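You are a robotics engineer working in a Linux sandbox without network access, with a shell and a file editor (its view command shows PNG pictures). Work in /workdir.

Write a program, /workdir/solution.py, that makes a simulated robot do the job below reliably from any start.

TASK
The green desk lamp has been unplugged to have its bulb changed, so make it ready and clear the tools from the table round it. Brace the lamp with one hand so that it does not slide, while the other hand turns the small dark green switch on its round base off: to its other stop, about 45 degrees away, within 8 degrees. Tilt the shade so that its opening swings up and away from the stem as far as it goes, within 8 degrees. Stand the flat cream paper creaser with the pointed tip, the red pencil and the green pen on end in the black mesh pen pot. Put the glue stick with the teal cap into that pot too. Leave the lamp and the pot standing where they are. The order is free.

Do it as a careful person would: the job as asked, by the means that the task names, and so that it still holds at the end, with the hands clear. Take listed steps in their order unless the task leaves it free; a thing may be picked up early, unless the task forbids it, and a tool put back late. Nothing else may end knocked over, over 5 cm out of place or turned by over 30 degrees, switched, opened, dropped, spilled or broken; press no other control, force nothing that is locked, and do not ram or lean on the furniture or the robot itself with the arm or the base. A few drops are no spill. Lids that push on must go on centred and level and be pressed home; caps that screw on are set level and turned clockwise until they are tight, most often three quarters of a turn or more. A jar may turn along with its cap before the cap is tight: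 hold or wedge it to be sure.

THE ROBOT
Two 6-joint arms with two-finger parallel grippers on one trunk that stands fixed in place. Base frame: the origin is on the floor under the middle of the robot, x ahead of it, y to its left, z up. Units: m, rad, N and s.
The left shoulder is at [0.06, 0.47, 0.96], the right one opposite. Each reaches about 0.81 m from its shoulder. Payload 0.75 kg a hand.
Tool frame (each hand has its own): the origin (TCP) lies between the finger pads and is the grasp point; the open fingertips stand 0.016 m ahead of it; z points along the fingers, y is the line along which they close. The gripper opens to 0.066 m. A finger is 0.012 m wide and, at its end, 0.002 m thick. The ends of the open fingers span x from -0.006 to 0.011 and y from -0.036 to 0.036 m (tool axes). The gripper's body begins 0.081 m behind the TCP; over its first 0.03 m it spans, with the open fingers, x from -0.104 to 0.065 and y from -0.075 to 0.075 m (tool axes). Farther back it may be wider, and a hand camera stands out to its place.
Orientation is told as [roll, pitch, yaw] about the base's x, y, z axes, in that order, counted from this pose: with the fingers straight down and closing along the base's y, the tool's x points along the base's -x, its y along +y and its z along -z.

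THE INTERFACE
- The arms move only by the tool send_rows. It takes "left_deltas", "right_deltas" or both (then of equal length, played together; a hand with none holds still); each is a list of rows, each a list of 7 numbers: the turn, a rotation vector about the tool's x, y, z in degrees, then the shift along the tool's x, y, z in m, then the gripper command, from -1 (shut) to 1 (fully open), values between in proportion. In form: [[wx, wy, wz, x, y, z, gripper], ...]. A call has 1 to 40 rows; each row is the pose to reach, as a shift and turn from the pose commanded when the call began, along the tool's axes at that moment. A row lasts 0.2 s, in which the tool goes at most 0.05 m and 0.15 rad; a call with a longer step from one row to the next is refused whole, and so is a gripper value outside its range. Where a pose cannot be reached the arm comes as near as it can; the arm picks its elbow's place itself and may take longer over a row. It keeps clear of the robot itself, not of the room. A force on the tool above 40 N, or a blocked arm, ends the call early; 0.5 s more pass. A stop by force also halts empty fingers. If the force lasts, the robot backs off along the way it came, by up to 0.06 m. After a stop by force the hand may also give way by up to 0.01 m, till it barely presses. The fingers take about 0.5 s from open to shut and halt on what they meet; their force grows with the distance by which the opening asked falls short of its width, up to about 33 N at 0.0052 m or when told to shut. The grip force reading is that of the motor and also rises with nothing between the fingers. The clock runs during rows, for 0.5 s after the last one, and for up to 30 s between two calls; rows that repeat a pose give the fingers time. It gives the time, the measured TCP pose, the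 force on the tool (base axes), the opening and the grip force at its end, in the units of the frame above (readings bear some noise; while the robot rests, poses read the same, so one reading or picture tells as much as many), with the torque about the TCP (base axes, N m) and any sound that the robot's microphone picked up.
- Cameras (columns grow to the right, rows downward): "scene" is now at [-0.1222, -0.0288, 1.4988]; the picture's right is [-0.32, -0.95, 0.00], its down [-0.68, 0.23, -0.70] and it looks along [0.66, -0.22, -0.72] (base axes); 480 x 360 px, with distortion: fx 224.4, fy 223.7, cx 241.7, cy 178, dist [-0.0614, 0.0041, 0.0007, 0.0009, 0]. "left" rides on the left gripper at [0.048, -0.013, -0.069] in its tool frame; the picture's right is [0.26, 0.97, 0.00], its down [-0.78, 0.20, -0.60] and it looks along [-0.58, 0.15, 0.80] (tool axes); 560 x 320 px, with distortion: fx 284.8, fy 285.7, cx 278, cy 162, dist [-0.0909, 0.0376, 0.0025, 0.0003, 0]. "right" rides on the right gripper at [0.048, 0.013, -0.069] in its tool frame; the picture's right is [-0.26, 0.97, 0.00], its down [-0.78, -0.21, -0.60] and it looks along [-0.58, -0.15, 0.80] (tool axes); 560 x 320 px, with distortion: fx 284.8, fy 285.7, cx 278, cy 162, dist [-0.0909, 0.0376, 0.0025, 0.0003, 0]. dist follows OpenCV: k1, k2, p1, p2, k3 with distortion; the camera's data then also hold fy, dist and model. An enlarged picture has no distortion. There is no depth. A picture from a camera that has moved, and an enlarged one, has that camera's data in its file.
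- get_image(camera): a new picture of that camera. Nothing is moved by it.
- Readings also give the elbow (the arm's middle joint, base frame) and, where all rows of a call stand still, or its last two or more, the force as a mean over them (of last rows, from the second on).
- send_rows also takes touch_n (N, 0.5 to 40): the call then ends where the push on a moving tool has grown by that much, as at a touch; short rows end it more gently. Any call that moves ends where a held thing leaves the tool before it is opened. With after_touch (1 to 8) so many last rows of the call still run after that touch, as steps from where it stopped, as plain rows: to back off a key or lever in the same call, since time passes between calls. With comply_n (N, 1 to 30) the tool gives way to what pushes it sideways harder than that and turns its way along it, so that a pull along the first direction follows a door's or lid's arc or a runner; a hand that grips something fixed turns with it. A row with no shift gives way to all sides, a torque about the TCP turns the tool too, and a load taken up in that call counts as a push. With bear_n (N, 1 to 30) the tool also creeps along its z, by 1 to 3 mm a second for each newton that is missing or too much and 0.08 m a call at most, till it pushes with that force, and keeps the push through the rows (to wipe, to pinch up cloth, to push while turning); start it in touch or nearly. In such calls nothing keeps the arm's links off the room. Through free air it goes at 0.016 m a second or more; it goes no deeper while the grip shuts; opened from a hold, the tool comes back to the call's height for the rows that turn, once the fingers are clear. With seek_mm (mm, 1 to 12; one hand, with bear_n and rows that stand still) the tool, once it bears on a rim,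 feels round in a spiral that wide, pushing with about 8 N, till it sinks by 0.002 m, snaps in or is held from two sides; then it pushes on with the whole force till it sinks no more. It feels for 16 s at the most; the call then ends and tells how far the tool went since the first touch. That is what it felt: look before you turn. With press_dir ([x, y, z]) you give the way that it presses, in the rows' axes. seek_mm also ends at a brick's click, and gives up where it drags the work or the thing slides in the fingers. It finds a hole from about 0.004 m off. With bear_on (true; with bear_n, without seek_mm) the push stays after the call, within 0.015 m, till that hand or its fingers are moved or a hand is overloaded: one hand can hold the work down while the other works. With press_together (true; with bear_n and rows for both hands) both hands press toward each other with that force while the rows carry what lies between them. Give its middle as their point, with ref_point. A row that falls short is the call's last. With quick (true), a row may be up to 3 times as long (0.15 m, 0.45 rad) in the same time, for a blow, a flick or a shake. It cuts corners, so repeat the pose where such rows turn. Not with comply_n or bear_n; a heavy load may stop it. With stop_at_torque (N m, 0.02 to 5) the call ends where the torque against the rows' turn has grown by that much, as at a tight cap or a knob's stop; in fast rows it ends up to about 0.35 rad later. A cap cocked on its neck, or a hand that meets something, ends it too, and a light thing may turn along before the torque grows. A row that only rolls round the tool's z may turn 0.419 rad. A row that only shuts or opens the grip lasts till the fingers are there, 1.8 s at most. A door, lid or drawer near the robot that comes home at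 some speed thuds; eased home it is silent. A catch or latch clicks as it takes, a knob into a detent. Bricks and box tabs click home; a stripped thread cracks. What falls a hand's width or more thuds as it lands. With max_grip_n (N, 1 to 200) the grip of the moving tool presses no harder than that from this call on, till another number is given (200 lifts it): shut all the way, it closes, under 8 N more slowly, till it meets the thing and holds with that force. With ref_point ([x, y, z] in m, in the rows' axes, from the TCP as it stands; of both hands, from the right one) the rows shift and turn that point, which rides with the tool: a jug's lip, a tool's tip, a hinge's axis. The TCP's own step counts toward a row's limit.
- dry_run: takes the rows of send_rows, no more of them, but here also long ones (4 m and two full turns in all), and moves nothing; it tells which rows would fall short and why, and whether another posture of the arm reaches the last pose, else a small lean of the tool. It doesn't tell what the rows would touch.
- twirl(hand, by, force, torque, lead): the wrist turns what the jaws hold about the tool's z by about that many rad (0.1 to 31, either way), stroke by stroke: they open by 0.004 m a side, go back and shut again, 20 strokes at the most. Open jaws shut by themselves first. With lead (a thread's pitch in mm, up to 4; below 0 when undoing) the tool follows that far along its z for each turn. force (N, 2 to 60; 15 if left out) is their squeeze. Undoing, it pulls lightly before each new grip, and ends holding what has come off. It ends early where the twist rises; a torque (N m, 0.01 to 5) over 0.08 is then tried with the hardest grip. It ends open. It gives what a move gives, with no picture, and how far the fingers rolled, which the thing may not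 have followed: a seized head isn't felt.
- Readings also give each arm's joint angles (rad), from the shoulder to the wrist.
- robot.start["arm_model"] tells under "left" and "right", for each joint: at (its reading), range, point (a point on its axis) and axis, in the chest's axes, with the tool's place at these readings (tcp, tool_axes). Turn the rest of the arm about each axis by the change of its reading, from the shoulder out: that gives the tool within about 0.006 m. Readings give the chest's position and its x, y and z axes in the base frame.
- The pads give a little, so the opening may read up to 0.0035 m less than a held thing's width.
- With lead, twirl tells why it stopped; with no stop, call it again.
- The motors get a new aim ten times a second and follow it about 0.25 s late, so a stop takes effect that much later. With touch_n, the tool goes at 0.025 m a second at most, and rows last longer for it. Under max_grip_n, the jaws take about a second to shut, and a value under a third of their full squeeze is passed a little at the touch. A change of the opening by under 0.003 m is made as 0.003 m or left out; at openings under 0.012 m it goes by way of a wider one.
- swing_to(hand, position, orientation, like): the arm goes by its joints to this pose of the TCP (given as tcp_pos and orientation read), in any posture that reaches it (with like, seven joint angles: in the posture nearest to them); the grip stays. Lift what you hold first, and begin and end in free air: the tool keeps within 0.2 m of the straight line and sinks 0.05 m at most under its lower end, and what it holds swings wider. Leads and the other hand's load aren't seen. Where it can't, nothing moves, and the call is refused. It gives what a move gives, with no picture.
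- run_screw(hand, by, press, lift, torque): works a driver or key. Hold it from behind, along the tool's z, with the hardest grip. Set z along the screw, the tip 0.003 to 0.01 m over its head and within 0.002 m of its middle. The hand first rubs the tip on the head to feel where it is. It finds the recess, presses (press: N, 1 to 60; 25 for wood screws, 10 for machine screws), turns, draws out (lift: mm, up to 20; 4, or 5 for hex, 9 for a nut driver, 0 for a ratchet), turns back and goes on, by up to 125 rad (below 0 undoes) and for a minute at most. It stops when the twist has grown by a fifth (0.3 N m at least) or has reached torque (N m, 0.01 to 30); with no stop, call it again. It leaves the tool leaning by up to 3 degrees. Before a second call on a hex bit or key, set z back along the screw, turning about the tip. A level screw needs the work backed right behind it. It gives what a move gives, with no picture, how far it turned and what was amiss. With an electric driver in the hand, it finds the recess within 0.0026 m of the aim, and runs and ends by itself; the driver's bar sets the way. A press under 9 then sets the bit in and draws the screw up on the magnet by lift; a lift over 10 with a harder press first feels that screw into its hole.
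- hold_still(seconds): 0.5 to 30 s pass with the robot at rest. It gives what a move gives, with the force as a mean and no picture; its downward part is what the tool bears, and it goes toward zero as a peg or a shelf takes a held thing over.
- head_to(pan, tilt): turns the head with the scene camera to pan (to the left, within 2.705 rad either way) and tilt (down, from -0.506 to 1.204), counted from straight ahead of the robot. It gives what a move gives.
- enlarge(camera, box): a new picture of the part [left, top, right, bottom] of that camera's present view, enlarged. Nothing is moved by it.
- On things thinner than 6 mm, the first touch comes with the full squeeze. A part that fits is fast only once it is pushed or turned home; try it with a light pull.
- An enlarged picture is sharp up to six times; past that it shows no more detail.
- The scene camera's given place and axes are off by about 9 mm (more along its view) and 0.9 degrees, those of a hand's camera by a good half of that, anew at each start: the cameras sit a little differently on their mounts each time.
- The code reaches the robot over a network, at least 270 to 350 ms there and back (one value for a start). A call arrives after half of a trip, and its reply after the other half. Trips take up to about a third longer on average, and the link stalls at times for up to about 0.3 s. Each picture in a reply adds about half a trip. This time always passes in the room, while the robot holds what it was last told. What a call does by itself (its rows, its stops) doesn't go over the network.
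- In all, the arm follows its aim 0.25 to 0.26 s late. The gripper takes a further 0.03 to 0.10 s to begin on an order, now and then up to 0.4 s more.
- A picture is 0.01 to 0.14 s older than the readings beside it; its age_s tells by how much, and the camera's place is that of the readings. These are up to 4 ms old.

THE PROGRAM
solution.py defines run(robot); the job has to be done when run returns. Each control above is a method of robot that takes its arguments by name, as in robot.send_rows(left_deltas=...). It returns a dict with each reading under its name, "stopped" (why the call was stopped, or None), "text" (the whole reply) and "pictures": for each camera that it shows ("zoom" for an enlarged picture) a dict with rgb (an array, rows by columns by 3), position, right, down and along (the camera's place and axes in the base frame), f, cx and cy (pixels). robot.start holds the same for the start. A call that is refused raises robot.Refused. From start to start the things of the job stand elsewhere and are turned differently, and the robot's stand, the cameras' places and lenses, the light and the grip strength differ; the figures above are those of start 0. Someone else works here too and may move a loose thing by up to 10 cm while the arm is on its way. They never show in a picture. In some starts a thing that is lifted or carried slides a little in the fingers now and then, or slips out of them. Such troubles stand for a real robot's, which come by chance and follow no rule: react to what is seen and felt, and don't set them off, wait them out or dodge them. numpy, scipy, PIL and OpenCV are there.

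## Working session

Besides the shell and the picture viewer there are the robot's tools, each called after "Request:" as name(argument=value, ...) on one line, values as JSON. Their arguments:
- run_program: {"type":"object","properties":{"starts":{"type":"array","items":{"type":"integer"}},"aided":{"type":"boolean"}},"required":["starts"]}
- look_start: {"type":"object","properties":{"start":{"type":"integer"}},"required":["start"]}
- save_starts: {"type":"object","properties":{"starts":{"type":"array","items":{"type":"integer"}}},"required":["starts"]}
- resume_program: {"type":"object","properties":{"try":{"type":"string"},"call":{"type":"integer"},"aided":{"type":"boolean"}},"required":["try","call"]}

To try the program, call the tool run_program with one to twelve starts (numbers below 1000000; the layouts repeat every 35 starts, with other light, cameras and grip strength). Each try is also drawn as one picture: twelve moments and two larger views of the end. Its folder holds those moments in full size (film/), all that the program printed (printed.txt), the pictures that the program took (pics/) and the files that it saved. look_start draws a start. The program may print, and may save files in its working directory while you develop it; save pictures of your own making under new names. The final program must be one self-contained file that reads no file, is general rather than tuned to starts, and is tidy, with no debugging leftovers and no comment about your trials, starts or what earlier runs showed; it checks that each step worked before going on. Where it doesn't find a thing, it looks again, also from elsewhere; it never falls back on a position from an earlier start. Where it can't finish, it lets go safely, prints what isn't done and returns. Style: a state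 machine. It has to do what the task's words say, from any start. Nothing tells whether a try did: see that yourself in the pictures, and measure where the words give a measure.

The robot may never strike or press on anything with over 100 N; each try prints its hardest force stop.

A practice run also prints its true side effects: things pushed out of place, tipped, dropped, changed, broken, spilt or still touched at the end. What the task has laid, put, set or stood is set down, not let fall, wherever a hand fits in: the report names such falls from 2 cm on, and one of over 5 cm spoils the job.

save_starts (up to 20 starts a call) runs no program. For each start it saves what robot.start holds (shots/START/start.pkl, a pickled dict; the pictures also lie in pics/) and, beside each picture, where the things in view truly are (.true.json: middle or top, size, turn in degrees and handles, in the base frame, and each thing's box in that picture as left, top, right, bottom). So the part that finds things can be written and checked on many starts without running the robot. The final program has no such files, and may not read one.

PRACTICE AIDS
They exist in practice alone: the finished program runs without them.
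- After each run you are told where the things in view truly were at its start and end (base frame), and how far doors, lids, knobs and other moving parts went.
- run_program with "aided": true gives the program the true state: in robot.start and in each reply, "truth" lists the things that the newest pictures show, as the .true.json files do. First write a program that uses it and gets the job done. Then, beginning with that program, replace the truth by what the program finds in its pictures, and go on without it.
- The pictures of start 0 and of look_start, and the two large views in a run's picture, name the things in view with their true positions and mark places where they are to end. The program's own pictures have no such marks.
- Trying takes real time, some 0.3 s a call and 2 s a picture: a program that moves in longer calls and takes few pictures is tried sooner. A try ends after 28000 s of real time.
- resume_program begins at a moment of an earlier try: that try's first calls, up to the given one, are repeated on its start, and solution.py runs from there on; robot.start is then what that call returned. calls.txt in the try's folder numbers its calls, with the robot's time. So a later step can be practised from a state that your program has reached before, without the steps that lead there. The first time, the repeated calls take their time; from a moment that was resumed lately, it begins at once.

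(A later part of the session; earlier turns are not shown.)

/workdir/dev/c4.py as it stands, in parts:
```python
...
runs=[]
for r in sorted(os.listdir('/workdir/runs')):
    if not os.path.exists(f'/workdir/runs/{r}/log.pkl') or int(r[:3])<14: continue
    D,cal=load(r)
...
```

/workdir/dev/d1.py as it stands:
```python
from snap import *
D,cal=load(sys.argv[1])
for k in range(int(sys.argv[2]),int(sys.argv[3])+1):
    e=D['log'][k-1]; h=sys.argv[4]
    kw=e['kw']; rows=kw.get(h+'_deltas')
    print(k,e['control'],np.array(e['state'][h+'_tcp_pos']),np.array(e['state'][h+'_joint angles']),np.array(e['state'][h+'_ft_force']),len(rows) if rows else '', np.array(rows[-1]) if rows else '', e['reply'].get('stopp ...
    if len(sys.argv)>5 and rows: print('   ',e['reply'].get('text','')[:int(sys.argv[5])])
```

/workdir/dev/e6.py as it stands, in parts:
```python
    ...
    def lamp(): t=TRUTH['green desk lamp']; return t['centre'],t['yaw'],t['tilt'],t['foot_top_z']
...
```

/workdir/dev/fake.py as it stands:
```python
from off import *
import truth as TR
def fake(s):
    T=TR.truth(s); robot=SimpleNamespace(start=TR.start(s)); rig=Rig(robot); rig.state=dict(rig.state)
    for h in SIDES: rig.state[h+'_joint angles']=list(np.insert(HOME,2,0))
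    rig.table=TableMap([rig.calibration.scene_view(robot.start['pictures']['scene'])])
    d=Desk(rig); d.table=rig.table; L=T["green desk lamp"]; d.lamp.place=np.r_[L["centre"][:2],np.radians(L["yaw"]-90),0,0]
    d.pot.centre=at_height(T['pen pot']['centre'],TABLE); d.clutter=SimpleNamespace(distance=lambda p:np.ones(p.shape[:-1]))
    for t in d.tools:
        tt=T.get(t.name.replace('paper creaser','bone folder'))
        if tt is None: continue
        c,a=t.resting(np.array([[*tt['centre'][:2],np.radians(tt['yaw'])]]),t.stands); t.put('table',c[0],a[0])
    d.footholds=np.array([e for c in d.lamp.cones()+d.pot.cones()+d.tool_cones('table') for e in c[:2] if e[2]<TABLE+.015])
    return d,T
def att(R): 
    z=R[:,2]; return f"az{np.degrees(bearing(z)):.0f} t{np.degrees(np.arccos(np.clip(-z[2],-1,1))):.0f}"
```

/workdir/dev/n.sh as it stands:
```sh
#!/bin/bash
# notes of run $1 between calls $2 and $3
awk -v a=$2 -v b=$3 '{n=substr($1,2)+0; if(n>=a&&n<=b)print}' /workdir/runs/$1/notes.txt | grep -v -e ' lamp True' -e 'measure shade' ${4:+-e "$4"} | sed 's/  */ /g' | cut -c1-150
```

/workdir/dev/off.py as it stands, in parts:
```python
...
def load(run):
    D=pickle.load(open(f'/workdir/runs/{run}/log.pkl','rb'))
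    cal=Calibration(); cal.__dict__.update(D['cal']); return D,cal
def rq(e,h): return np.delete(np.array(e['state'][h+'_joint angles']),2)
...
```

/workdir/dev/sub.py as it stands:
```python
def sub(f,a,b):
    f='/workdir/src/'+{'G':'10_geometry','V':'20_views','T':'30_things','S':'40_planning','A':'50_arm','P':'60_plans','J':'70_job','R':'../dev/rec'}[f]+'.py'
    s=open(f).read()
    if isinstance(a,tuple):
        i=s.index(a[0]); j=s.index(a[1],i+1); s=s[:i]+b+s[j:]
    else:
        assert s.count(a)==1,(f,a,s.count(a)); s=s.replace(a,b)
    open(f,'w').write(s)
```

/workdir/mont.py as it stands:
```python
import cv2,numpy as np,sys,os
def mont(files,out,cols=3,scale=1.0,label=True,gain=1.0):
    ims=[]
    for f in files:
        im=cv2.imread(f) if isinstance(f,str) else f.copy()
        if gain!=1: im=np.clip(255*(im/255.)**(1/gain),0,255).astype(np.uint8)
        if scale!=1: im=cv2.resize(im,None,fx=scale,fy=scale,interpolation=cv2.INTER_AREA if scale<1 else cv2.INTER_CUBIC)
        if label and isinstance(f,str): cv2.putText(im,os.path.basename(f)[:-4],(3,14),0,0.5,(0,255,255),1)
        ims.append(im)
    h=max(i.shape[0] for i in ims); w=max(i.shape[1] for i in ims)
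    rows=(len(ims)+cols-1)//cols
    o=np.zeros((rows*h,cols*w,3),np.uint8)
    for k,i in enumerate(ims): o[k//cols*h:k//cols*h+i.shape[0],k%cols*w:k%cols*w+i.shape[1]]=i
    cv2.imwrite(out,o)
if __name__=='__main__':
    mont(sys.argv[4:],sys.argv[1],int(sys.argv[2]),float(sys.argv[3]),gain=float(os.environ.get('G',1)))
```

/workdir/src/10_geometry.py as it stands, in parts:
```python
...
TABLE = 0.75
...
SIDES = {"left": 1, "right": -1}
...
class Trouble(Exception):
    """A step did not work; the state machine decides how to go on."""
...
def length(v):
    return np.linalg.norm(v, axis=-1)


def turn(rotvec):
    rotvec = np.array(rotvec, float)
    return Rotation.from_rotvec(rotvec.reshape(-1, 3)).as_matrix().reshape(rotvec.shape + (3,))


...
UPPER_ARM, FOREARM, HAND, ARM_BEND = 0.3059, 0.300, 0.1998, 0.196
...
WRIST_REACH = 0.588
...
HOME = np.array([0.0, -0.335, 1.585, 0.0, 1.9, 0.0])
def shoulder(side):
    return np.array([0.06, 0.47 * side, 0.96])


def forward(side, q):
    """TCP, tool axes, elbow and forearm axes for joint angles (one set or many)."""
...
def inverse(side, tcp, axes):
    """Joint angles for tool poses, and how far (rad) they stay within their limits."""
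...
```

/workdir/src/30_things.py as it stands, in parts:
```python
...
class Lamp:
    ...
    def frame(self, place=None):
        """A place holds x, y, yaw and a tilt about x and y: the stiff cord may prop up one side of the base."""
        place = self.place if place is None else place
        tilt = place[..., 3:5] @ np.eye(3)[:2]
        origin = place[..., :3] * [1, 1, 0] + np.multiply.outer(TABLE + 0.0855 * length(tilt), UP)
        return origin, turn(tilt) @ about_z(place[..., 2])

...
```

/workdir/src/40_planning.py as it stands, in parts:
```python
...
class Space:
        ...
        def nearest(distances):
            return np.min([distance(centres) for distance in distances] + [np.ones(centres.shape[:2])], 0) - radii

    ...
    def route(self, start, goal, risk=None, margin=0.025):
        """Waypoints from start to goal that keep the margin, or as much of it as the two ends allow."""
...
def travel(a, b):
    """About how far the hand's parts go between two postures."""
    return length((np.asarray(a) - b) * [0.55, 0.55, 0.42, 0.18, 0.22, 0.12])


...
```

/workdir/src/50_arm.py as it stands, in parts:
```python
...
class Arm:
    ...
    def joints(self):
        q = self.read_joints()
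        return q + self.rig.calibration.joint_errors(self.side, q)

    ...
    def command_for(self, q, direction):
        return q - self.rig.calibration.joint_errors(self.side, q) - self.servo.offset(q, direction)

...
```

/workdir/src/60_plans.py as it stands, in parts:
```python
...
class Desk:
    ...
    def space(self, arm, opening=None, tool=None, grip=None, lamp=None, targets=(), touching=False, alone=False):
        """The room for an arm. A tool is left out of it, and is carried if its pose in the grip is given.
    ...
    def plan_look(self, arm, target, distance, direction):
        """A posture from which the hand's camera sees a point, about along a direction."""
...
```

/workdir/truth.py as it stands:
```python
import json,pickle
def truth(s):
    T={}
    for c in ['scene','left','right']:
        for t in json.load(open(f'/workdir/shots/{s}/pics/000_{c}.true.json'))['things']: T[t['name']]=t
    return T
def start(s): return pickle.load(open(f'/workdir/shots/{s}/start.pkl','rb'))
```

```bash
cd /workdir/dev && python3 d1.py 020_start121 1 6 left; python3 d1.py 020_start121 17 47 left | grep send_rows | cut -c1-230;  python3 d1.py 020_start121 65 78 left 300 | cut -c1-330; ./n.sh 020_start121 0 49
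```

```text
1 send_rows [0.3   0.471 1.156] [-0.014 -0.34   0.     1.595  0.01   1.892 -0.014] [ 2.1  1.5 -1.1] 27 [ 0.449 -0.267  0.051 -0.016  0.255  0.046  1.   ] None
2 swing_to [0.299 0.471 1.157] [-0.005 -0.34   0.     1.595  0.003  1.895 -0.007] [-5.3  1.6 -5.8]   None
3 send_rows [0.299 0.47  1.156] [-0.003 -0.34   0.     1.595  0.003  1.895 -0.005] [-4.1  1.1 -2.2]   None
4 swing_to [0.299 0.47  1.156] [-0.003 -0.34   0.     1.593  0.003  1.895 -0.005] [-5.5  1.2 -2.7]   None
5 head_to [0.3   0.47  1.156] [-0.003 -0.339  0.     1.593  0.003  1.895 -0.005] [-3.7  0.7 -2.2]   None
6 get_image [0.3   0.47  1.156] [-0.003 -0.339  0.     1.593  0.003  1.895 -0.005] [-3.7  0.7 -2.2]   None
17 send_rows [0.34  0.349 0.962] [ 0.093 -0.239  0.     2.26   0.588  1.018  1.251] [9.4 1.1 1.1] 24 [ 30.257  13.994 -80.436  -0.041  -0.122   0.19    1.   ] None
20 send_rows [0.297 0.466 1.156] [-0.007 -0.335  0.     1.59   0.026  1.916  0.063] [6.4 1.4 5.9] 24 [-28.529 -13.677  76.948  -0.005   0.014  -0.23    1.   ] None
21 send_rows [0.297 0.466 1.156] [-0.005 -0.337  0.     1.592  0.026  1.915  0.065] [3.7 0.5 3.3]   None
24 send_rows [0.297 0.466 1.156] [-0.005 -0.337  0.     1.592  0.026  1.913  0.065] [1.5 0.4 1.8]   None
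27 send_rows [0.449 0.248 0.948] [0.23  0.168 0.    1.96  0.99  0.864 1.543] [-3.6 -0.4 -2. ] 27 [ 39.525  33.82  -99.875  -0.144  -0.223   0.208   1.   ] None
29 send_rows [0.245 0.178 1.044] [ 1.052 -0.353  0.     2.072 -0.098  0.918 -0.466] [ 3.  -1.1 -6.2] 40 [  24.547   13.897 -153.346    0.065    0.224   -0.061    1.   ] None
30 send_rows [0.306 0.167 0.944] [ 1.239  0.073  0.     2.087 -0.932  0.99  -1.271] [ 0.7 -4.1  0. ] 28 [-0.774 39.07  92.173  0.039  0.022  0.116  1.   ] None
32 send_rows [0.198 0.354 1.309] [ 1.098 -0.895  0.     1.655 -0.365  1.405 -0.56 ] [ 0.8 -1.7 -7.9] 40 [  55.605   -5.66  -158.872    0.169   -0.273   -0.159    1.   ] None
33 send_rows [0.222 0.359 1.319] [ 0.658 -0.78   0.     1.525 -0.058  1.452 -0.641] [-0.7 -1.8  8.7] 9 [  0.866   7.257 -11.544   0.004   0.022   0.014   1.   ] None
34 send_rows [0.223 0.359 1.319] [ 0.656 -0.78   0.     1.527 -0.058  1.45  -0.641] [-0.6 -0.2  2.4]   None
36 send_rows [0.223 0.359 1.318] [ 0.656 -0.78   0.     1.529 -0.058  1.449 -0.641] [0.5 0.1 0.5]   None
37 send_rows [0.223 0.359 1.318] [ 0.656 -0.78   0.     1.529 -0.058  1.449 -0.641] [0.3 0.7 1.5]   None
39 send_rows [0.223 0.359 1.318] [ 0.656 -0.78   0.     1.529 -0.056  1.449 -0.641] [-0.1  0.1  1. ]   None
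40 send_rows [0.223 0.359 1.318] [ 0.656 -0.78   0.     1.529 -0.056  1.449 -0.641] [-0.4 -0.6  0.6]   None
44 send_rows [0.223 0.359 1.318] [ 0.656 -0.78   0.     1.529 -0.056  1.449 -0.641] [ 0.2 -0.3  0.5]   None
45 send_rows [0.223 0.359 1.318] [ 0.656 -0.78   0.     1.529 -0.056  1.449 -0.641] [-0.3  0.  -0.2]   None
65 send_rows [0.223 0.359 1.318] [ 0.656 -0.78   0.     1.529 -0.056  1.449 -0.641] [0.4 0.  0.7]   None
66 send_rows [0.2   0.358 1.316] [ 0.51  -0.885  0.     1.621  0.152  1.381 -0.942] [ 2.1 -1.7 10.7] 35 [0.039 0.137 0.018 0.001 0.002 0.001 1.   ] None
    clock: 202.3
left_tcp_pos: [0.1996, 0.3579, 1.3162]
left_orientation: [0.889, -0.625, -1.812]
left_ft_force: [2.1, -1.7, 10.7]
left_torque: [0.21, 0.22, 0.06]
left_opening: 0.066
left_grasp_force: 0.0
left_joint angles: [0.51, -0.885, 0.0, 1.621, 0.152, 1.381, -0.942]
left_elbow: [-0.1098, 0.5649, 1
67 send_rows [0.2   0.358 1.316] [ 0.454 -0.885  0.     1.623  0.201  1.382 -0.977] [ 1.6 -1.1  8.7]   None
68 send_rows [0.2   0.358 1.316] [ 0.452 -0.885  0.     1.625  0.202  1.381 -0.977] [ 1.1 -0.4  5.3]   None
69 enlarge [0.2   0.358 1.316] [ 0.452 -0.885  0.     1.625  0.202  1.381 -0.977] [ 1.1 -0.4  5.3]   None
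70 enlarge [0.2   0.358 1.316] [ 0.452 -0.885  0.     1.625  0.202  1.381 -0.977] [ 1.1 -0.4  5.3]   None
71 enlarge [0.2   0.358 1.316] [ 0.452 -0.885  0.     1.625  0.202  1.381 -0.977] [ 1.1 -0.4  5.3]   None
72 enlarge [0.2   0.358 1.316] [ 0.452 -0.885  0.     1.625  0.202  1.381 -0.977] [ 1.1 -0.4  5.3]   None
73 send_rows [0.2   0.358 1.316] [ 0.447 -0.887  0.     1.627  0.208  1.379 -0.977] [ 2.1 -2.2  3.3] 4 [0.    0.    0.    0.    0.    0.    0.394] None
    clock: 218.9
left_tcp_pos: [0.2003, 0.3579, 1.3157]
left_orientation: [0.89, -0.632, -1.81]
left_ft_force: [2.1, -2.2, 3.3]
left_mean force: [2.2, -2.03, 3.62]
left_torque: [-0.1, -0.24, 0.16]
left_opening: 0.0459
left_grasp_force: 0.0
left_joint angles: [0.447, -0.887, 0.0, 1.627, 0.208, 1.379, -0.
74 send_rows [0.2   0.358 1.316] [ 0.435 -0.887  0.     1.627  0.222  1.379 -1.002] [ 3.3 -1.2  8.2] 40 [ 10.955 -17.14   61.368  -0.026  -0.501   0.225   0.394] None
    clock: 220.2
left_tcp_pos: [0.2001, 0.3576, 1.316]
left_orientation: [0.899, -0.625, -1.824]
left_ft_force: [3.3, -1.2, 8.2]
left_torque: [-0.07, -0.1, 0.06]
left_opening: 0.0459
left_grasp_force: 0.1
left_joint angles: [0.435, -0.887, 0.0, 1.627, 0.222, 1.379, -1.002]
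left_elbow: [-0.1172, 0.552, 1
75 send_rows [0.224 0.355 1.283] [ 0.62  -0.88   0.     1.738 -0.009  1.3   -0.874] [  1.2   2.2 -10.4] 7 [ 0.198  5.204  0.922  0.021 -0.002  0.035  0.394] None
    clock: 222.5
left_tcp_pos: [0.2238, 0.3552, 1.2828]
left_orientation: [0.86, -0.558, -1.754]
left_ft_force: [1.2, 2.2, -10.4]
left_torque: [-0.19, -0.29, 0.0]
left_opening: 0.0459
left_grasp_force: 0.1
left_joint angles: [0.62, -0.88, 0.0, 1.738, -0.009, 1.3, -0.874]
left_elbow: [-0.097, 0.5821, 1.1
76 get_image [0.224 0.355 1.283] [ 0.62  -0.88   0.     1.738 -0.009  1.3   -0.874] [  1.2   2.2 -10.4]   None
77 enlarge [0.224 0.355 1.283] [ 0.62  -0.88   0.     1.738 -0.009  1.3   -0.874] [  1.2   2.2 -10.4]   None
78 hold_still [0.224 0.355 1.284] [ 0.62  -0.88   0.     1.735 -0.01   1.3   -0.874] [ 0.2  0.8 -8. ]   None
#0 == calibrate None t0 cpu0 mb86
#1 l [300,471,1156] miss [0,1,-2] F3 n2
#3 r [301,-470,1157] miss [0,0,-1] F2 n2
#17 l [340,349,962] miss [-1,0,-3] F10 n3
#19 look 1 True [2,4,-1]
#20 l [299,472,1158] miss [-1,2,0] F9 n3
#21 r [333,-325,962] miss [-1,0,-3] F4 n2
#23 look -1 True [0,-8,1]
#24 r [300,-471,1155] miss [0,-1,-3] F7 n2
#27 l [450,247,949] miss [-2,0,-2] F4 n2
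#28 look 1 True [-1,-2,0]
#30 l [304,156,951] miss [1,0,0] F4 n4
#31 look 1 True [0,-1,-2]
#33 l [227,359,1325] miss [-74,-111,167] F9 n4
#34 r [470,-16,952] miss [0,2,-1] F7 n2
#35 look -1 True [3,-3,-2]
#37 r [369,4,954] miss [0,-3,0] F8 n3
#38 look -1 True [-2,0,-1]
#40 r [302,-470,1157] miss [1,0,-1] F13 n2
#42 pot True [509,347,750] [0.33 1. ] T[501,351,799] y5 t0
#43 table glue stick c0.89 s1.00 [391,-120,798] [ 0. -0. 1.] T[389,-114,798] y57 t0
#43 inpot glue stick c0.08 s1.00 [505,329,802] [-0.17 -0.08 0.98] T[389,-114,798] y57 t0
#43 table pen c0.86 s1.00 [317,64,755] [ 0.35 -0.94 0. ] T[312,68,755] y-68 t0
#43 inpot pen c0.19 s1.00 [504,337,814] [-0.52 -0.05 0.85] T[312,68,755] y-68 t0
#43 table paper creaser c0.95 s1.00 [510,-223,752] [-0.98 0.18 0. ] T[509,-215,752] y170 t0
#43 inpot paper creaser c0.26 s1.00 [517,366,835] [-0.28 0.15 -0.95] T[509,-215,752] y170 t0
#43 table pencil c0.97 s1.00 [320,271,754] [0.06 1. 0. ] T[314,272,754] y87 t0
#43 inpot pencil c0.11 s1.00 [533,338,833] [-0.29 -0.24 -0.92] T[314,272,754] y87 t0
#43 == choose None t123 cpu44 mb329
#43 == reach glue stick t123 cpu44 mb329
#43 grasp r az153 t0 1.51 relay [4,0,44]
#44 r open 0.05 0.05
#45 r [392,-118,897] miss [-1,-1,-1] F15 n2
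#46 look -1 True [0,0,0]
#47 near glue stick c0.70 s2.95 [389,-120,798] [ 0. -0. 1.] [-2,0,0] T[389,-114,798] y57 t0
#47 == take glue stick t161 cpu51 mb329
#48 r [391,-116,854] miss [0,0,2] F6 n9
#49 r [392,-117,850] miss [0,-1,-3] F15 n2
```

```bash
cd /workdir/dev && python3 - <<'E'
from snap import *
D,cal=load('020_start121')
for k in (30,32,33,66,74,75):
    e=D['log'][k-1]; t=e['reply']['text']; print(k,[x for x in e['reply'].keys() if 'right' not in x and 'left' not in x], '\n'.join(l for l in t.split('\n') if not l.startswith(('left_','right_','chest','head','clock','truth')))[:600])
# commanded path
tcp,ax=forward(1,HOME)[:2]
for k in range(3,76):
    e=D['log'][k-1]; rows=e['kw'].get('left_deltas')
    if not rows: continue
    rows=np.array(rows); P=tcp+rows[:,3:6]@ax.T; R=ax@turn(np.radians(rows[:,:3])); q,room=inverse(1,P,R)
    if k in(32,33):
        for j in range(0,len(rows),3): print(k,j,P[j],q[j],room[j].round(2))
    print(k,'end',P[-1],q[-1],'read',rq(e,'left'))
    tcp,ax=P[-1],R[-1]
print(D['start']['arm_model']['left'])
E
```

```text
30 ['stopped', 'text', 'clock', 'chest position', 'chest axes', 'head pan, tilt', 'truth', 'pictures'] left joints allow a turn about the tool's z of: [1.745, -4.189]
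32 ['stopped', 'text', 'clock', 'chest position', 'chest axes', 'head pan, tilt', 'truth', 'pictures'] left hand out of reach, approached as far as the arm can: row 22 (row 22: the arm can't take that pose from this posture; short by 0.006 m and 0.035 rad)
left joints allow a turn about the tool's z of: [2.793, -3.84]
33 ['stopped', 'text', 'clock', 'chest position', 'chest axes', 'head pan, tilt', 'truth', 'pictures'] left joints allow a turn about the tool's z of: [2.269, -3.665]
66 ['stopped', 'text', 'clock', 'chest position', 'chest axes', 'head pan, tilt', 'truth', 'pictures'] left hand out of reach, approached as far as the arm can: row 2 (row 2: the arm can't take that pose from this posture; short by 0.006 m and 0.052 rad)
left joints allow a turn about the tool's z of: [2.094, -4.363]
74 ['stopped', 'text', 'clock', 'chest position', 'chest axes', 'head pan, tilt', 'truth', 'pictures'] left hand out of reach, approached as far as the arm can: row 1 (row 1: the arm can't take that pose from this posture; short by 0.013 m and 0.122 rad)
left joints allow a turn about the tool's z of: [2.094, -4.363]
75 ['stopped', 'text', 'clock', 'chest position', 'chest axes', 'head pan, tilt', 'truth', 'pictures'] left joints allow a turn about the tool's z of: [2.094, -3.84]
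17 end [0.34  0.348 0.967] [ 0.096 -0.256  2.26   0.59   1.015  1.252] read [ 0.093 -0.239  2.26   0.588  1.018  1.251]
20 end [0.296 0.466 1.16 ] [-0.003 -0.346  1.586  0.027  1.913  0.069] read [-0.007 -0.335  1.59   0.026  1.916  0.063]
27 end [0.451 0.247 0.956] [0.231 0.155 1.954 0.993 0.864 1.539] read [0.23  0.168 1.96  0.99  0.864 1.543]
29 end [0.245 0.176 1.059] [ 1.054 -0.38   2.059 -0.102  0.912 -0.465] read [ 1.052 -0.353  2.072 -0.098  0.918 -0.466]
30 end [0.307 0.166 0.951] [ 1.239  0.059  2.084 -0.935  0.989 -1.269] read [ 1.239  0.073  2.087 -0.932  0.99  -1.271]
32 0 [0.307 0.163 0.956] [ 1.242  0.055  2.07  -0.928  0.997 -1.27 ] 0.66
32 3 [0.296 0.149 0.978] [ 1.273  0.03   2.01  -0.871  1.038 -1.298] 0.63
32 6 [0.272 0.123 1.01 ] [ 1.33   0.015  1.886 -0.755  1.123 -1.344] 0.57
32 9 [0.276 0.14  1.066] [ 1.277 -0.114  1.829 -0.653  1.17  -1.261] 0.62
32 12 [0.281 0.18  1.135] [ 1.188 -0.297  1.788 -0.544  1.21  -1.138] 0.71
32 15 [0.271 0.235 1.206] [ 1.087 -0.504  1.74  -0.42   1.256 -0.998] 0.7
32 18 [0.24  0.301 1.273] [ 0.979 -0.725  1.69  -0.286  1.305 -0.848] 0.48
32 21 [0.194 0.362 1.317] [-2.284 -0.906  1.642  2.675  2.79  -1.167] -1.08
32 24 [0.22  0.358 1.291] [ 0.751 -0.822  1.634 -0.136  1.432 -0.599] 0.38
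32 27 [0.237 0.364 1.27 ] [ 0.647 -0.757  1.627 -0.113  1.5   -0.509] 0.44
32 30 [0.253 0.374 1.25 ] [ 0.546 -0.693  1.62  -0.091  1.564 -0.421] 0.51
32 33 [0.273 0.395 1.221] [ 0.389 -0.592  1.609 -0.056  1.666 -0.284] 0.45
32 36 [0.287 0.422 1.193] [ 0.225 -0.488  1.598 -0.02   1.772 -0.142] 0.35
32 39 [0.293 0.446 1.174] [ 0.096 -0.406  1.589  0.009  1.855 -0.03 ] 0.27
32 end [0.293 0.446 1.174] [ 0.096 -0.406  1.589  0.009  1.855 -0.03 ] read [ 1.098 -0.895  1.655 -0.365  1.405 -0.56 ]
33 0 [0.294 0.452 1.169] [ 0.063 -0.385  1.586  0.016  1.876 -0.001] 0.24
33 3 [0.296 0.465 1.161] [-0.004 -0.342  1.582  0.031  1.919  0.058] 0.2
33 6 [0.296 0.468 1.159] [-0.018 -0.334  1.581  0.034  1.928  0.069] 0.19
33 end [0.294 0.468 1.16 ] [-0.016 -0.345  1.586  0.031  1.924  0.066] read [ 0.658 -0.78   1.525 -0.058  1.452 -0.641]
66 end [0.293 0.469 1.159] [-0.023 -0.348  1.593  0.032  1.923  0.058] read [ 0.51  -0.885  1.621  0.152  1.381 -0.942]
73 end [0.293 0.469 1.159] [-0.023 -0.348  1.593  0.032  1.923  0.058] read [ 0.447 -0.887  1.627  0.208  1.379 -0.977]
74 end [ 0.349 -0.035  0.948] [1.04  0.587 1.123 0.04  1.081 0.023] read [ 0.435 -0.887  1.627  0.222  1.379 -1.002]
75 end [ 0.341 -0.031  0.908] [1.045 0.65  1.128 0.045 1.103 0.007] read [ 0.62  -0.88   1.738 -0.009  1.3   -0.874]
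{'at': [0.85434, 0.06946, 0.0, 0.98698, -0.00087, 2.09544, 0.85399], 'range': [[-3.05433, 3.05433], [-1.81514, 1.22173], [0.0, 0.0], [0.03491, 3.10669], [-3.05433, 3.05433], [-1.8326, 2.19911], [-3.05433, 3.05433]], 'point': [[0.06, 0.47, -0.048], [0.06, 0.47, 0.0], [0.06, 0.47, 0.0], [0.1127, 0.4095, 0.2951], [0.227, 0.2782, 0.3935], [0.2842, 0.2125, 0.4427], [0.2836, 0.2134, 0.338]], 'axis': [[0.0, 0.0, -1.0], [0.7541, 0.6567, 0.0], [0.0, 0.0, 0.0], [0.7541, 0.6567, 0.0], [-0.5717, 0.6566, -0.492], [0.7539, 0.657, 0.0007], [0.0062, -0.0082, 0.9999]], 'slides': [False, False, False, False, False, False, False], 'tcp': [0.2831, 0.2142, 0.243], 'tool_axes': [[-1.0, -0.0009, 0.0054], [-0.0008, 1.0, 0.0082], [-0.0054, 0.0082, -1.0]]}
```

```bash
cd /workdir/dev && cat > d2.py <<'E'
from snap import *
import os,re,collections
kinds=collections.Counter()
for r in sorted(os.listdir('/workdir/runs')):
    if not os.path.exists(f'/workdir/runs/{r}/log.pkl') or int(r[:3])<int(sys.argv[1]): continue
    D=pickle.load(open(f'/workdir/runs/{r}/log.pkl','rb')); least=1
    for k,e in enumerate(D['log'],1):
        for l in e['reply'].get('text','').split('\n'):
            if l.startswith(('left_','right_','chest','head','clock','truth')) or 'joints allow' in l or not l: continue
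            kinds[re.sub(r'[-\d.]+','#',l)[:110]]+=1
            if 'reach' in l or 'short' in l:
                h=l.split()[0]; print(r,k,l[:170],rq(e,h) if h in SIDES else '')
for k,v in kinds.most_common(30): print(v,k)
E
python3 d2.py 10 | cut -c1-260
```

```text
020_start121 32 left hand out of reach, approached as far as the arm can: row 22 (row 22: the arm can't take that pose from this posture; short by 0.006 m and 0.035 rad) [ 1.098 -0.895  1.655 -0.365  1.405 -0.56 ]
020_start121 66 left hand out of reach, approached as far as the arm can: row 2 (row 2: the arm can't take that pose from this posture; short by 0.006 m and 0.052 rad) [ 0.51  -0.885  1.621  0.152  1.381 -0.942]
020_start121 74 left hand out of reach, approached as far as the arm can: row 1 (row 1: the arm can't take that pose from this posture; short by 0.013 m and 0.122 rad) [ 0.435 -0.887  1.627  0.222  1.379 -1.002]
4285 # times; it has an f, cx and cy of its own
2306 taken
468 stops so far: #, the hardest at # N
51 heard: click
7 stopped in row # (left hand): the force on the tool passed its limit at # N (the readings are from after the s
5 stopped in row # (right hand): the held thing left the tool; the commanded pose is now the measured one
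5 stopped in row # (left hand): the held thing left the tool; the commanded pose is now the measured one
3 left hand out of reach, approached as far as the arm can: row # (row #: the arm can't take that pose from this
2 stopped in row # (right hand): the force on the tool passed its limit at # N (the readings are from after the 
2 heard: thud, thud
1 heard: thud
```

```bash
cd /workdir/dev && grep -n 'STOPPED' ../runs/020_start120/notes.txt; n=$(grep 'STOPPED' ../runs/020_start120/notes.txt | head -1 | sed 's/#\([0-9]*\).*/\1/'); ./n.sh 020_start120 $((n-10)) $((n+10)); python3 d1.py 020_start120 $((n-4)) $((n+2)) left
```

```text
302:#239 STOPPED stopped in row 1 (left hand): the force on the tool passed its limit at 40 N (the readings are from after the stop); the commanded pose is now the measured one
#229 pot True [391,292,750] [0.297 1. ] T[395,288,799] y-170 t0
#231 table glue stick c0.32 s2.00 [393,276,798] [ 0. -0. 1.] T[398,273,802] y-111 t0
#231 inpot glue stick c0.35 s2.00 [393,277,802] [-0.01 -0.03 1. ] T[398,273,802] y-111 t0
#231 table pen c0.22 s2.00 [377,238,755] [-0.03 1. 0. ] T[381,281,814] y92 t84
#231 inpot pen c0.38 s2.00 [376,284,815] [-0.03 0.51 -0.86] T[381,281,814] y92 t84
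#231 table paper creaser c0.17 s2.00 [538,273,752] [ 0.01 -1. 0. ] T[404,290,838] y-100 t78
#231 inpot paper creaser c0.33 s2.00 [400,288,838] [-0.04 -0.16 0.99] T[404,290,838] y-100 t78
#231 table pencil c0.95 s1.00 [323,387,754] [ 0.98 -0.19 0. ] T[327,385,754] y-11 t0
#231 == choose paper creaser t649 cpu134 mb373
#231 == reach pencil t649 cpu134 mb373
#231 grasp l az148 t0 3.48 [-38,0,12]
#232 l open 0.03 0.03
#233 l [286,394,822] miss [0,0,1] F7 n2
#234 look 1 True [0,0,0]
#235 near pencil c0.94 s2.59 [323,387,754] [ 0.98 -0.19 0. ] [0,1,0] T[327,385,754] y-11 t0
#235 == take pencil t670 cpu139 mb373
#236 l [285,394,775] miss [0,0,-1] F7 n9
#237 l [287,394,767] miss [2,-1,3] F19 n9
#238 l [288,394,767] miss [0,0,0] F12 n9
#239 STOPPED stopped in row 1 (left hand): the force on the tool passed its limit at 40 N (the readings are from after the stop); the commanded pose i
#239 !! the left arm was stopped: stopped in row 1 (left hand): the force on the tool passed its limit at 40 N (the readings are from after the stop);
#239 == recover pencil t682 cpu140 mb373
#240 == review pencil t684 cpu140 mb373
#241 l open 0.02 0.02
#242 l [285,394,820] miss [-2,1,-2] F3 n9
#243 l [301,470,1155] miss [1,0,-2] F3 n2
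#247 pot True [391,292,750] [0.289 1. ] T[395,288,799] y-170 t0
#248 table pencil c0.94 s1.00 [323,386,754] [ 0.98 -0.19 0. ] T[327,384,754] y-11 t0
#248 == choose pencil t696 cpu142 mb373
#248 == reach pencil t696 cpu142 mb373
#248 grasp l az-15 t0 3.48 [-38,0,12]
#249 l open 0.03 0.03
235 enlarge [0.291 0.389 0.823] [ 0.323 -0.014  0.     2.505  0.028  0.614  0.159] [ 5.2 -3.6  1.8]   None
236 send_rows [0.29  0.391 0.775] [0.323 0.166 0.    2.536 0.026 0.403 0.162] [ 6.1 -2.6  0.2] 15 [-0.32  -0.08  -0.513  0.002  0.002  0.046 -0.133] None
237 send_rows [0.292 0.391 0.767] [0.323 0.201 0.    2.536 0.023 0.36  0.175] [-5.1  3.8 18.3] 11 [-0.106 -0.044 -0.144 -0.     0.     0.011 -0.133] None
238 send_rows [0.292 0.391 0.767] [0.323 0.199 0.    2.536 0.024 0.36  0.173] [ 1.2  1.4 11.5] 5 [ 0.143 -0.654 -0.466 -0.003 -0.    -0.003 -0.133] None
239 send_rows [0.292 0.389 0.767] [0.325 0.199 0.    2.536 0.03  0.358 0.175] [ 4.  -0.5  2.6] 4 [ 0.  0.  0.  0.  0.  0. -1.] stopped in row 1 (left hand): the force on the tool passed its limit at 40 N (the readings are from after the stop); the commanded pose is now the measured one
240 hold_still [0.292 0.389 0.767] [0.325 0.199 0.    2.536 0.035 0.358 0.168] [-1.8 -1.   0.1]   None
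241 send_rows [0.292 0.39  0.767] [0.325 0.199 0.    2.536 0.028 0.361 0.176] [-3.4  1.4 -1.4] 4 [ 0.     0.     0.     0.     0.     0.    -0.364] None
```

```bash
cd /workdir/runs/020_start121 && ls film; rm -f /workdir/v/a.png; python3 /workdir/mont.py /workdir/v/a.png 2 1.0 film/00*.png film/11*.png
```

```text
00_0s.png
01_11s.png
02_28s.png
03_43s.png
04_61s.png
05_80s.png
06_106s.png
07_142s.png
08_166s.png
09_188s.png
10_223s.png
11_237s.png
```

View /workdir/v/a.png

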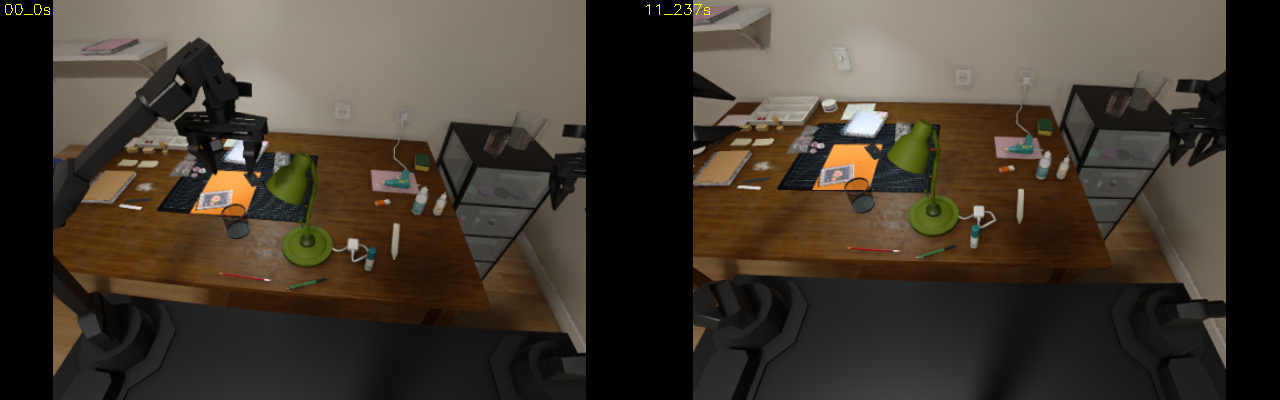

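```bash
cd /workdir/dev && python3 - <<'E'
from sub import sub
sub('G','''def joint_loads(side, q):''','''def wrist_room(side, q):
    """How far the wrist is from where the arm can't be steered: over the shoulder, or at full stretch."""
    tcp, axes, _, _ = forward(side, q)
    wrist = tcp - HAND * axes[..., 2] - shoulder(side)
    return np.minimum(length(wrist[..., :2]) - 0.07, WRIST_REACH + 0.04 - length(wrist))


def joint_loads(side, q):''')
sub('S','''        return np.minimum(np.min([nearest(self.obstacles), target, doubt], (0, 2)), own.min(-1))
''','''        things = np.min([nearest(self.obstacles), target, doubt], (0, 2))
        return np.min([things, own.min(-1), wrist_room(self.side, q)], 0)
''')
sub('A','''            if reply["stopped"]:
                self.command, self.anchored = self.command_for(self.joints(), np.zeros(6)), False
                raise Trouble(f"the {self.name} arm was stopped: {reply['stopped']}")
''','''            if reply["stopped"] or "out of reach" in reply["text"]:
                self.command, self.anchored = self.command_for(self.joints(), np.zeros(6)), False
                raise Trouble(f"the {self.name} arm was stopped: {reply['stopped'] or 'out of reach'}")
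''')
E
cat > p5.py <<'E'
from fake import *
worst=[]
for s in range(int(sys.argv[1]),35,2):
    d,T=fake(s); d.clutter=None; d.pot.centre=np.zeros(3)
    for t in d.tools: t.place=None
    x,y,_=d.lamp.frame()[0]; msg=f"{s}"
    d.rig.calibration.matches={1:1,-1:1}
    for arm in d.arms:
        side=arm.side; q=HOME; sp=d.space(arm)
        aims = [((x, y + 0.07 * side), (-0.1, -0.8 * side)), ((x - 0.07, y + 0.05 * side), (0.7, -0.2 * side))]
        goals=[d.plan_look(arm,np.array((*t,TABLE)),0.3,(*sl,-1)).q[0] for t,sl in aims]+[HOME]
        for g in goals:
            t0=time.time(); path=sp.route(q,g); q=g
            qq=np.concatenate([np.linspace(a,b,30) for a,b in zip(path,path[1:])])
            msg+=f" r{wrist_room(side,qq).min()*1000:.0f} L{travel(path[1:],path[:-1]).sum():.1f} t{time.time()-t0:.0f}"
        msg+=' |'
    print(msg,flush=True)
E
(python3 p5.py 0 > /tmp/o0 & python3 p5.py 1 > /tmp/o1; wait); cat /tmp/o0 /tmp/o1 | sort -n
```

```text
0 r136 L0.6 t0 r101 L0.8 t0 r162 L0.8 t0 | r158 L0.6 t0 r158 L1.1 t0 r162 L1.0 t1 |
1 r162 L0.6 t0 r91 L1.3 t0 r113 L1.3 t0 | r162 L0.5 t0 r134 L0.5 t0 r162 L0.5 t0 |
2 r136 L0.7 t0 r95 L0.7 t0 r162 L0.8 t0 | r111 L0.6 t0 r111 L1.1 t0 r155 L1.0 t0 |
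3 r122 L0.7 t0 r120 L0.9 t0 r120 L0.7 t0 | r162 L0.6 t0 r134 L1.0 t0 r134 L1.0 t0 |
4 r160 L0.6 t0 r158 L0.9 t0 r162 L0.8 t0 | r144 L0.6 t0 r106 L0.7 t0 r106 L0.6 t0 |
5 r118 L0.7 t0 r73 L0.8 t0 r153 L0.8 t0 | r155 L0.6 t0 r86 L1.0 t0 r122 L0.7 t0 |
6 r113 L0.7 t0 r77 L1.2 t0 r162 L1.0 t0 | r151 L0.6 t0 r122 L0.9 t0 r122 L0.7 t0 |
7 r110 L0.6 t0 r78 L0.9 t0 r162 L0.8 t0 | r139 L0.7 t0 r107 L1.0 t1 r162 L1.0 t0 |
8 r148 L0.6 t0 r99 L1.3 t0 r111 L1.0 t0 | r129 L0.7 t0 r114 L0.7 t0 r114 L0.8 t0 |
9 r135 L0.6 t0 r100 L0.8 t0 r162 L0.8 t0 | r157 L0.6 t0 r110 L1.3 t0 r161 L1.1 t1 |
10 r128 L0.7 t0 r98 L1.0 t1 r162 L1.0 t0 | r162 L0.5 t0 r178 L1.0 t0 r155 L1.0 t0 |
11 r149 L0.6 t0 r84 L1.3 t0 r112 L1.1 t0 | r162 L0.6 t0 r192 L0.8 t0 r162 L0.7 t0 |
12 r126 L0.7 t0 r73 L0.5 t0 r102 L0.8 t0 | r162 L0.5 t0 r151 L0.8 t0 r151 L0.7 t0 |
13 r162 L0.5 t0 r199 L1.0 t0 r162 L1.0 t0 | r162 L0.6 t0 r135 L1.2 t0 r105 L1.3 t0 |
14 r128 L0.7 t0 r88 L0.6 t0 r137 L0.7 t0 | r162 L0.5 t0 r175 L1.0 t0 r162 L0.9 t0 |
15 r162 L0.5 t0 r125 L1.0 t0 r88 L1.0 t0 | r162 L0.5 t0 r169 L0.7 t0 r162 L0.7 t0 |
16 r162 L0.5 t0 r45 L1.6 t1 r162 L1.2 t1 | r162 L0.7 t0 r122 L0.8 t0 r162 L0.9 t0 |
17 r162 L0.6 t0 r120 L1.1 t0 r110 L1.0 t0 | r162 L0.5 t0 r122 L0.9 t0 r122 L1.0 t0 |
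18 r162 L0.5 t0 r199 L1.0 t0 r162 L1.0 t0 | r162 L0.6 t0 r135 L1.2 t1 r105 L1.3 t0 |
19 r114 L0.7 t0 r77 L0.6 t0 r122 L0.7 t0 | r162 L0.5 t0 r138 L1.3 t1 r162 L1.1 t1 |
20 r162 L0.6 t0 r97 L0.9 t0 r162 L1.1 t0 | r162 L0.5 t0 r139 L1.3 t0 r162 L1.1 t1 |
21 r123 L0.7 t0 r119 L0.7 t0 r119 L0.7 t0 | r162 L0.5 t0 r87 L0.6 t0 r130 L0.6 t0 |
22 r162 L0.6 t0 r126 L0.9 t0 r102 L0.9 t0 | r162 L0.6 t0 r133 L0.8 t0 r133 L0.6 t0 |
23 r135 L0.7 t0 r84 L1.4 t0 r92 L1.1 t0 | r162 L0.5 t0 r129 L0.9 t0 r162 L0.7 t0 |
24 r87 L0.7 t0 r61 L1.2 t0 r154 L1.0 t0 | r124 L0.6 t0 r107 L0.8 t0 r107 L0.7 t0 |
25 r120 L0.7 t0 r85 L0.8 t0 r162 L0.8 t0 | r162 L0.5 t0 r122 L1.3 t0 r162 L1.1 t1 |
26 r91 L0.8 t0 r84 L0.7 t0 r126 L0.8 t0 | r143 L0.5 t0 r143 L0.8 t0 r162 L0.6 t0 |
27 r121 L0.7 t0 r86 L0.8 t0 r162 L0.8 t0 | r162 L0.5 t0 r162 L1.2 t0 r162 L0.9 t0 |
28 r136 L0.6 t0 r100 L0.8 t0 r162 L0.8 t0 | r157 L0.6 t0 r110 L1.3 t0 r161 L1.1 t1 |
29 r137 L0.6 t0 r101 L0.8 t0 r162 L0.8 t0 | r157 L0.6 t0 r110 L1.3 t1 r162 L1.1 t1 |
30 r162 L0.7 t0 r103 L1.0 t0 r162 L1.1 t0 | r162 L0.5 t0 r190 L0.7 t0 r162 L0.5 t0 |
31 r162 L0.6 t0 r178 L1.3 t0 r118 L1.1 t0 | r162 L0.5 t0 r194 L0.7 t0 r162 L0.7 t0 |
32 r162 L0.6 t0 r98 L0.9 t0 r162 L0.9 t0 | r162 L0.5 t0 r139 L1.3 t0 r162 L1.1 t1 |
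33 r161 L0.6 t0 r118 L0.8 t0 r118 L0.8 t0 | r162 L0.6 t0 r117 L0.7 t0 r117 L0.6 t0 |
34 r135 L0.7 t0 r94 L0.7 t0 r162 L0.8 t0 | r111 L0.6 t0 r111 L1.1 t0 r102 L1.3 t0 |
```

```bash
cd /workdir && cat src/*.py dev/rec.py > solution.py && awk 'length>120' src/*.py
```

```text
(no output)
```

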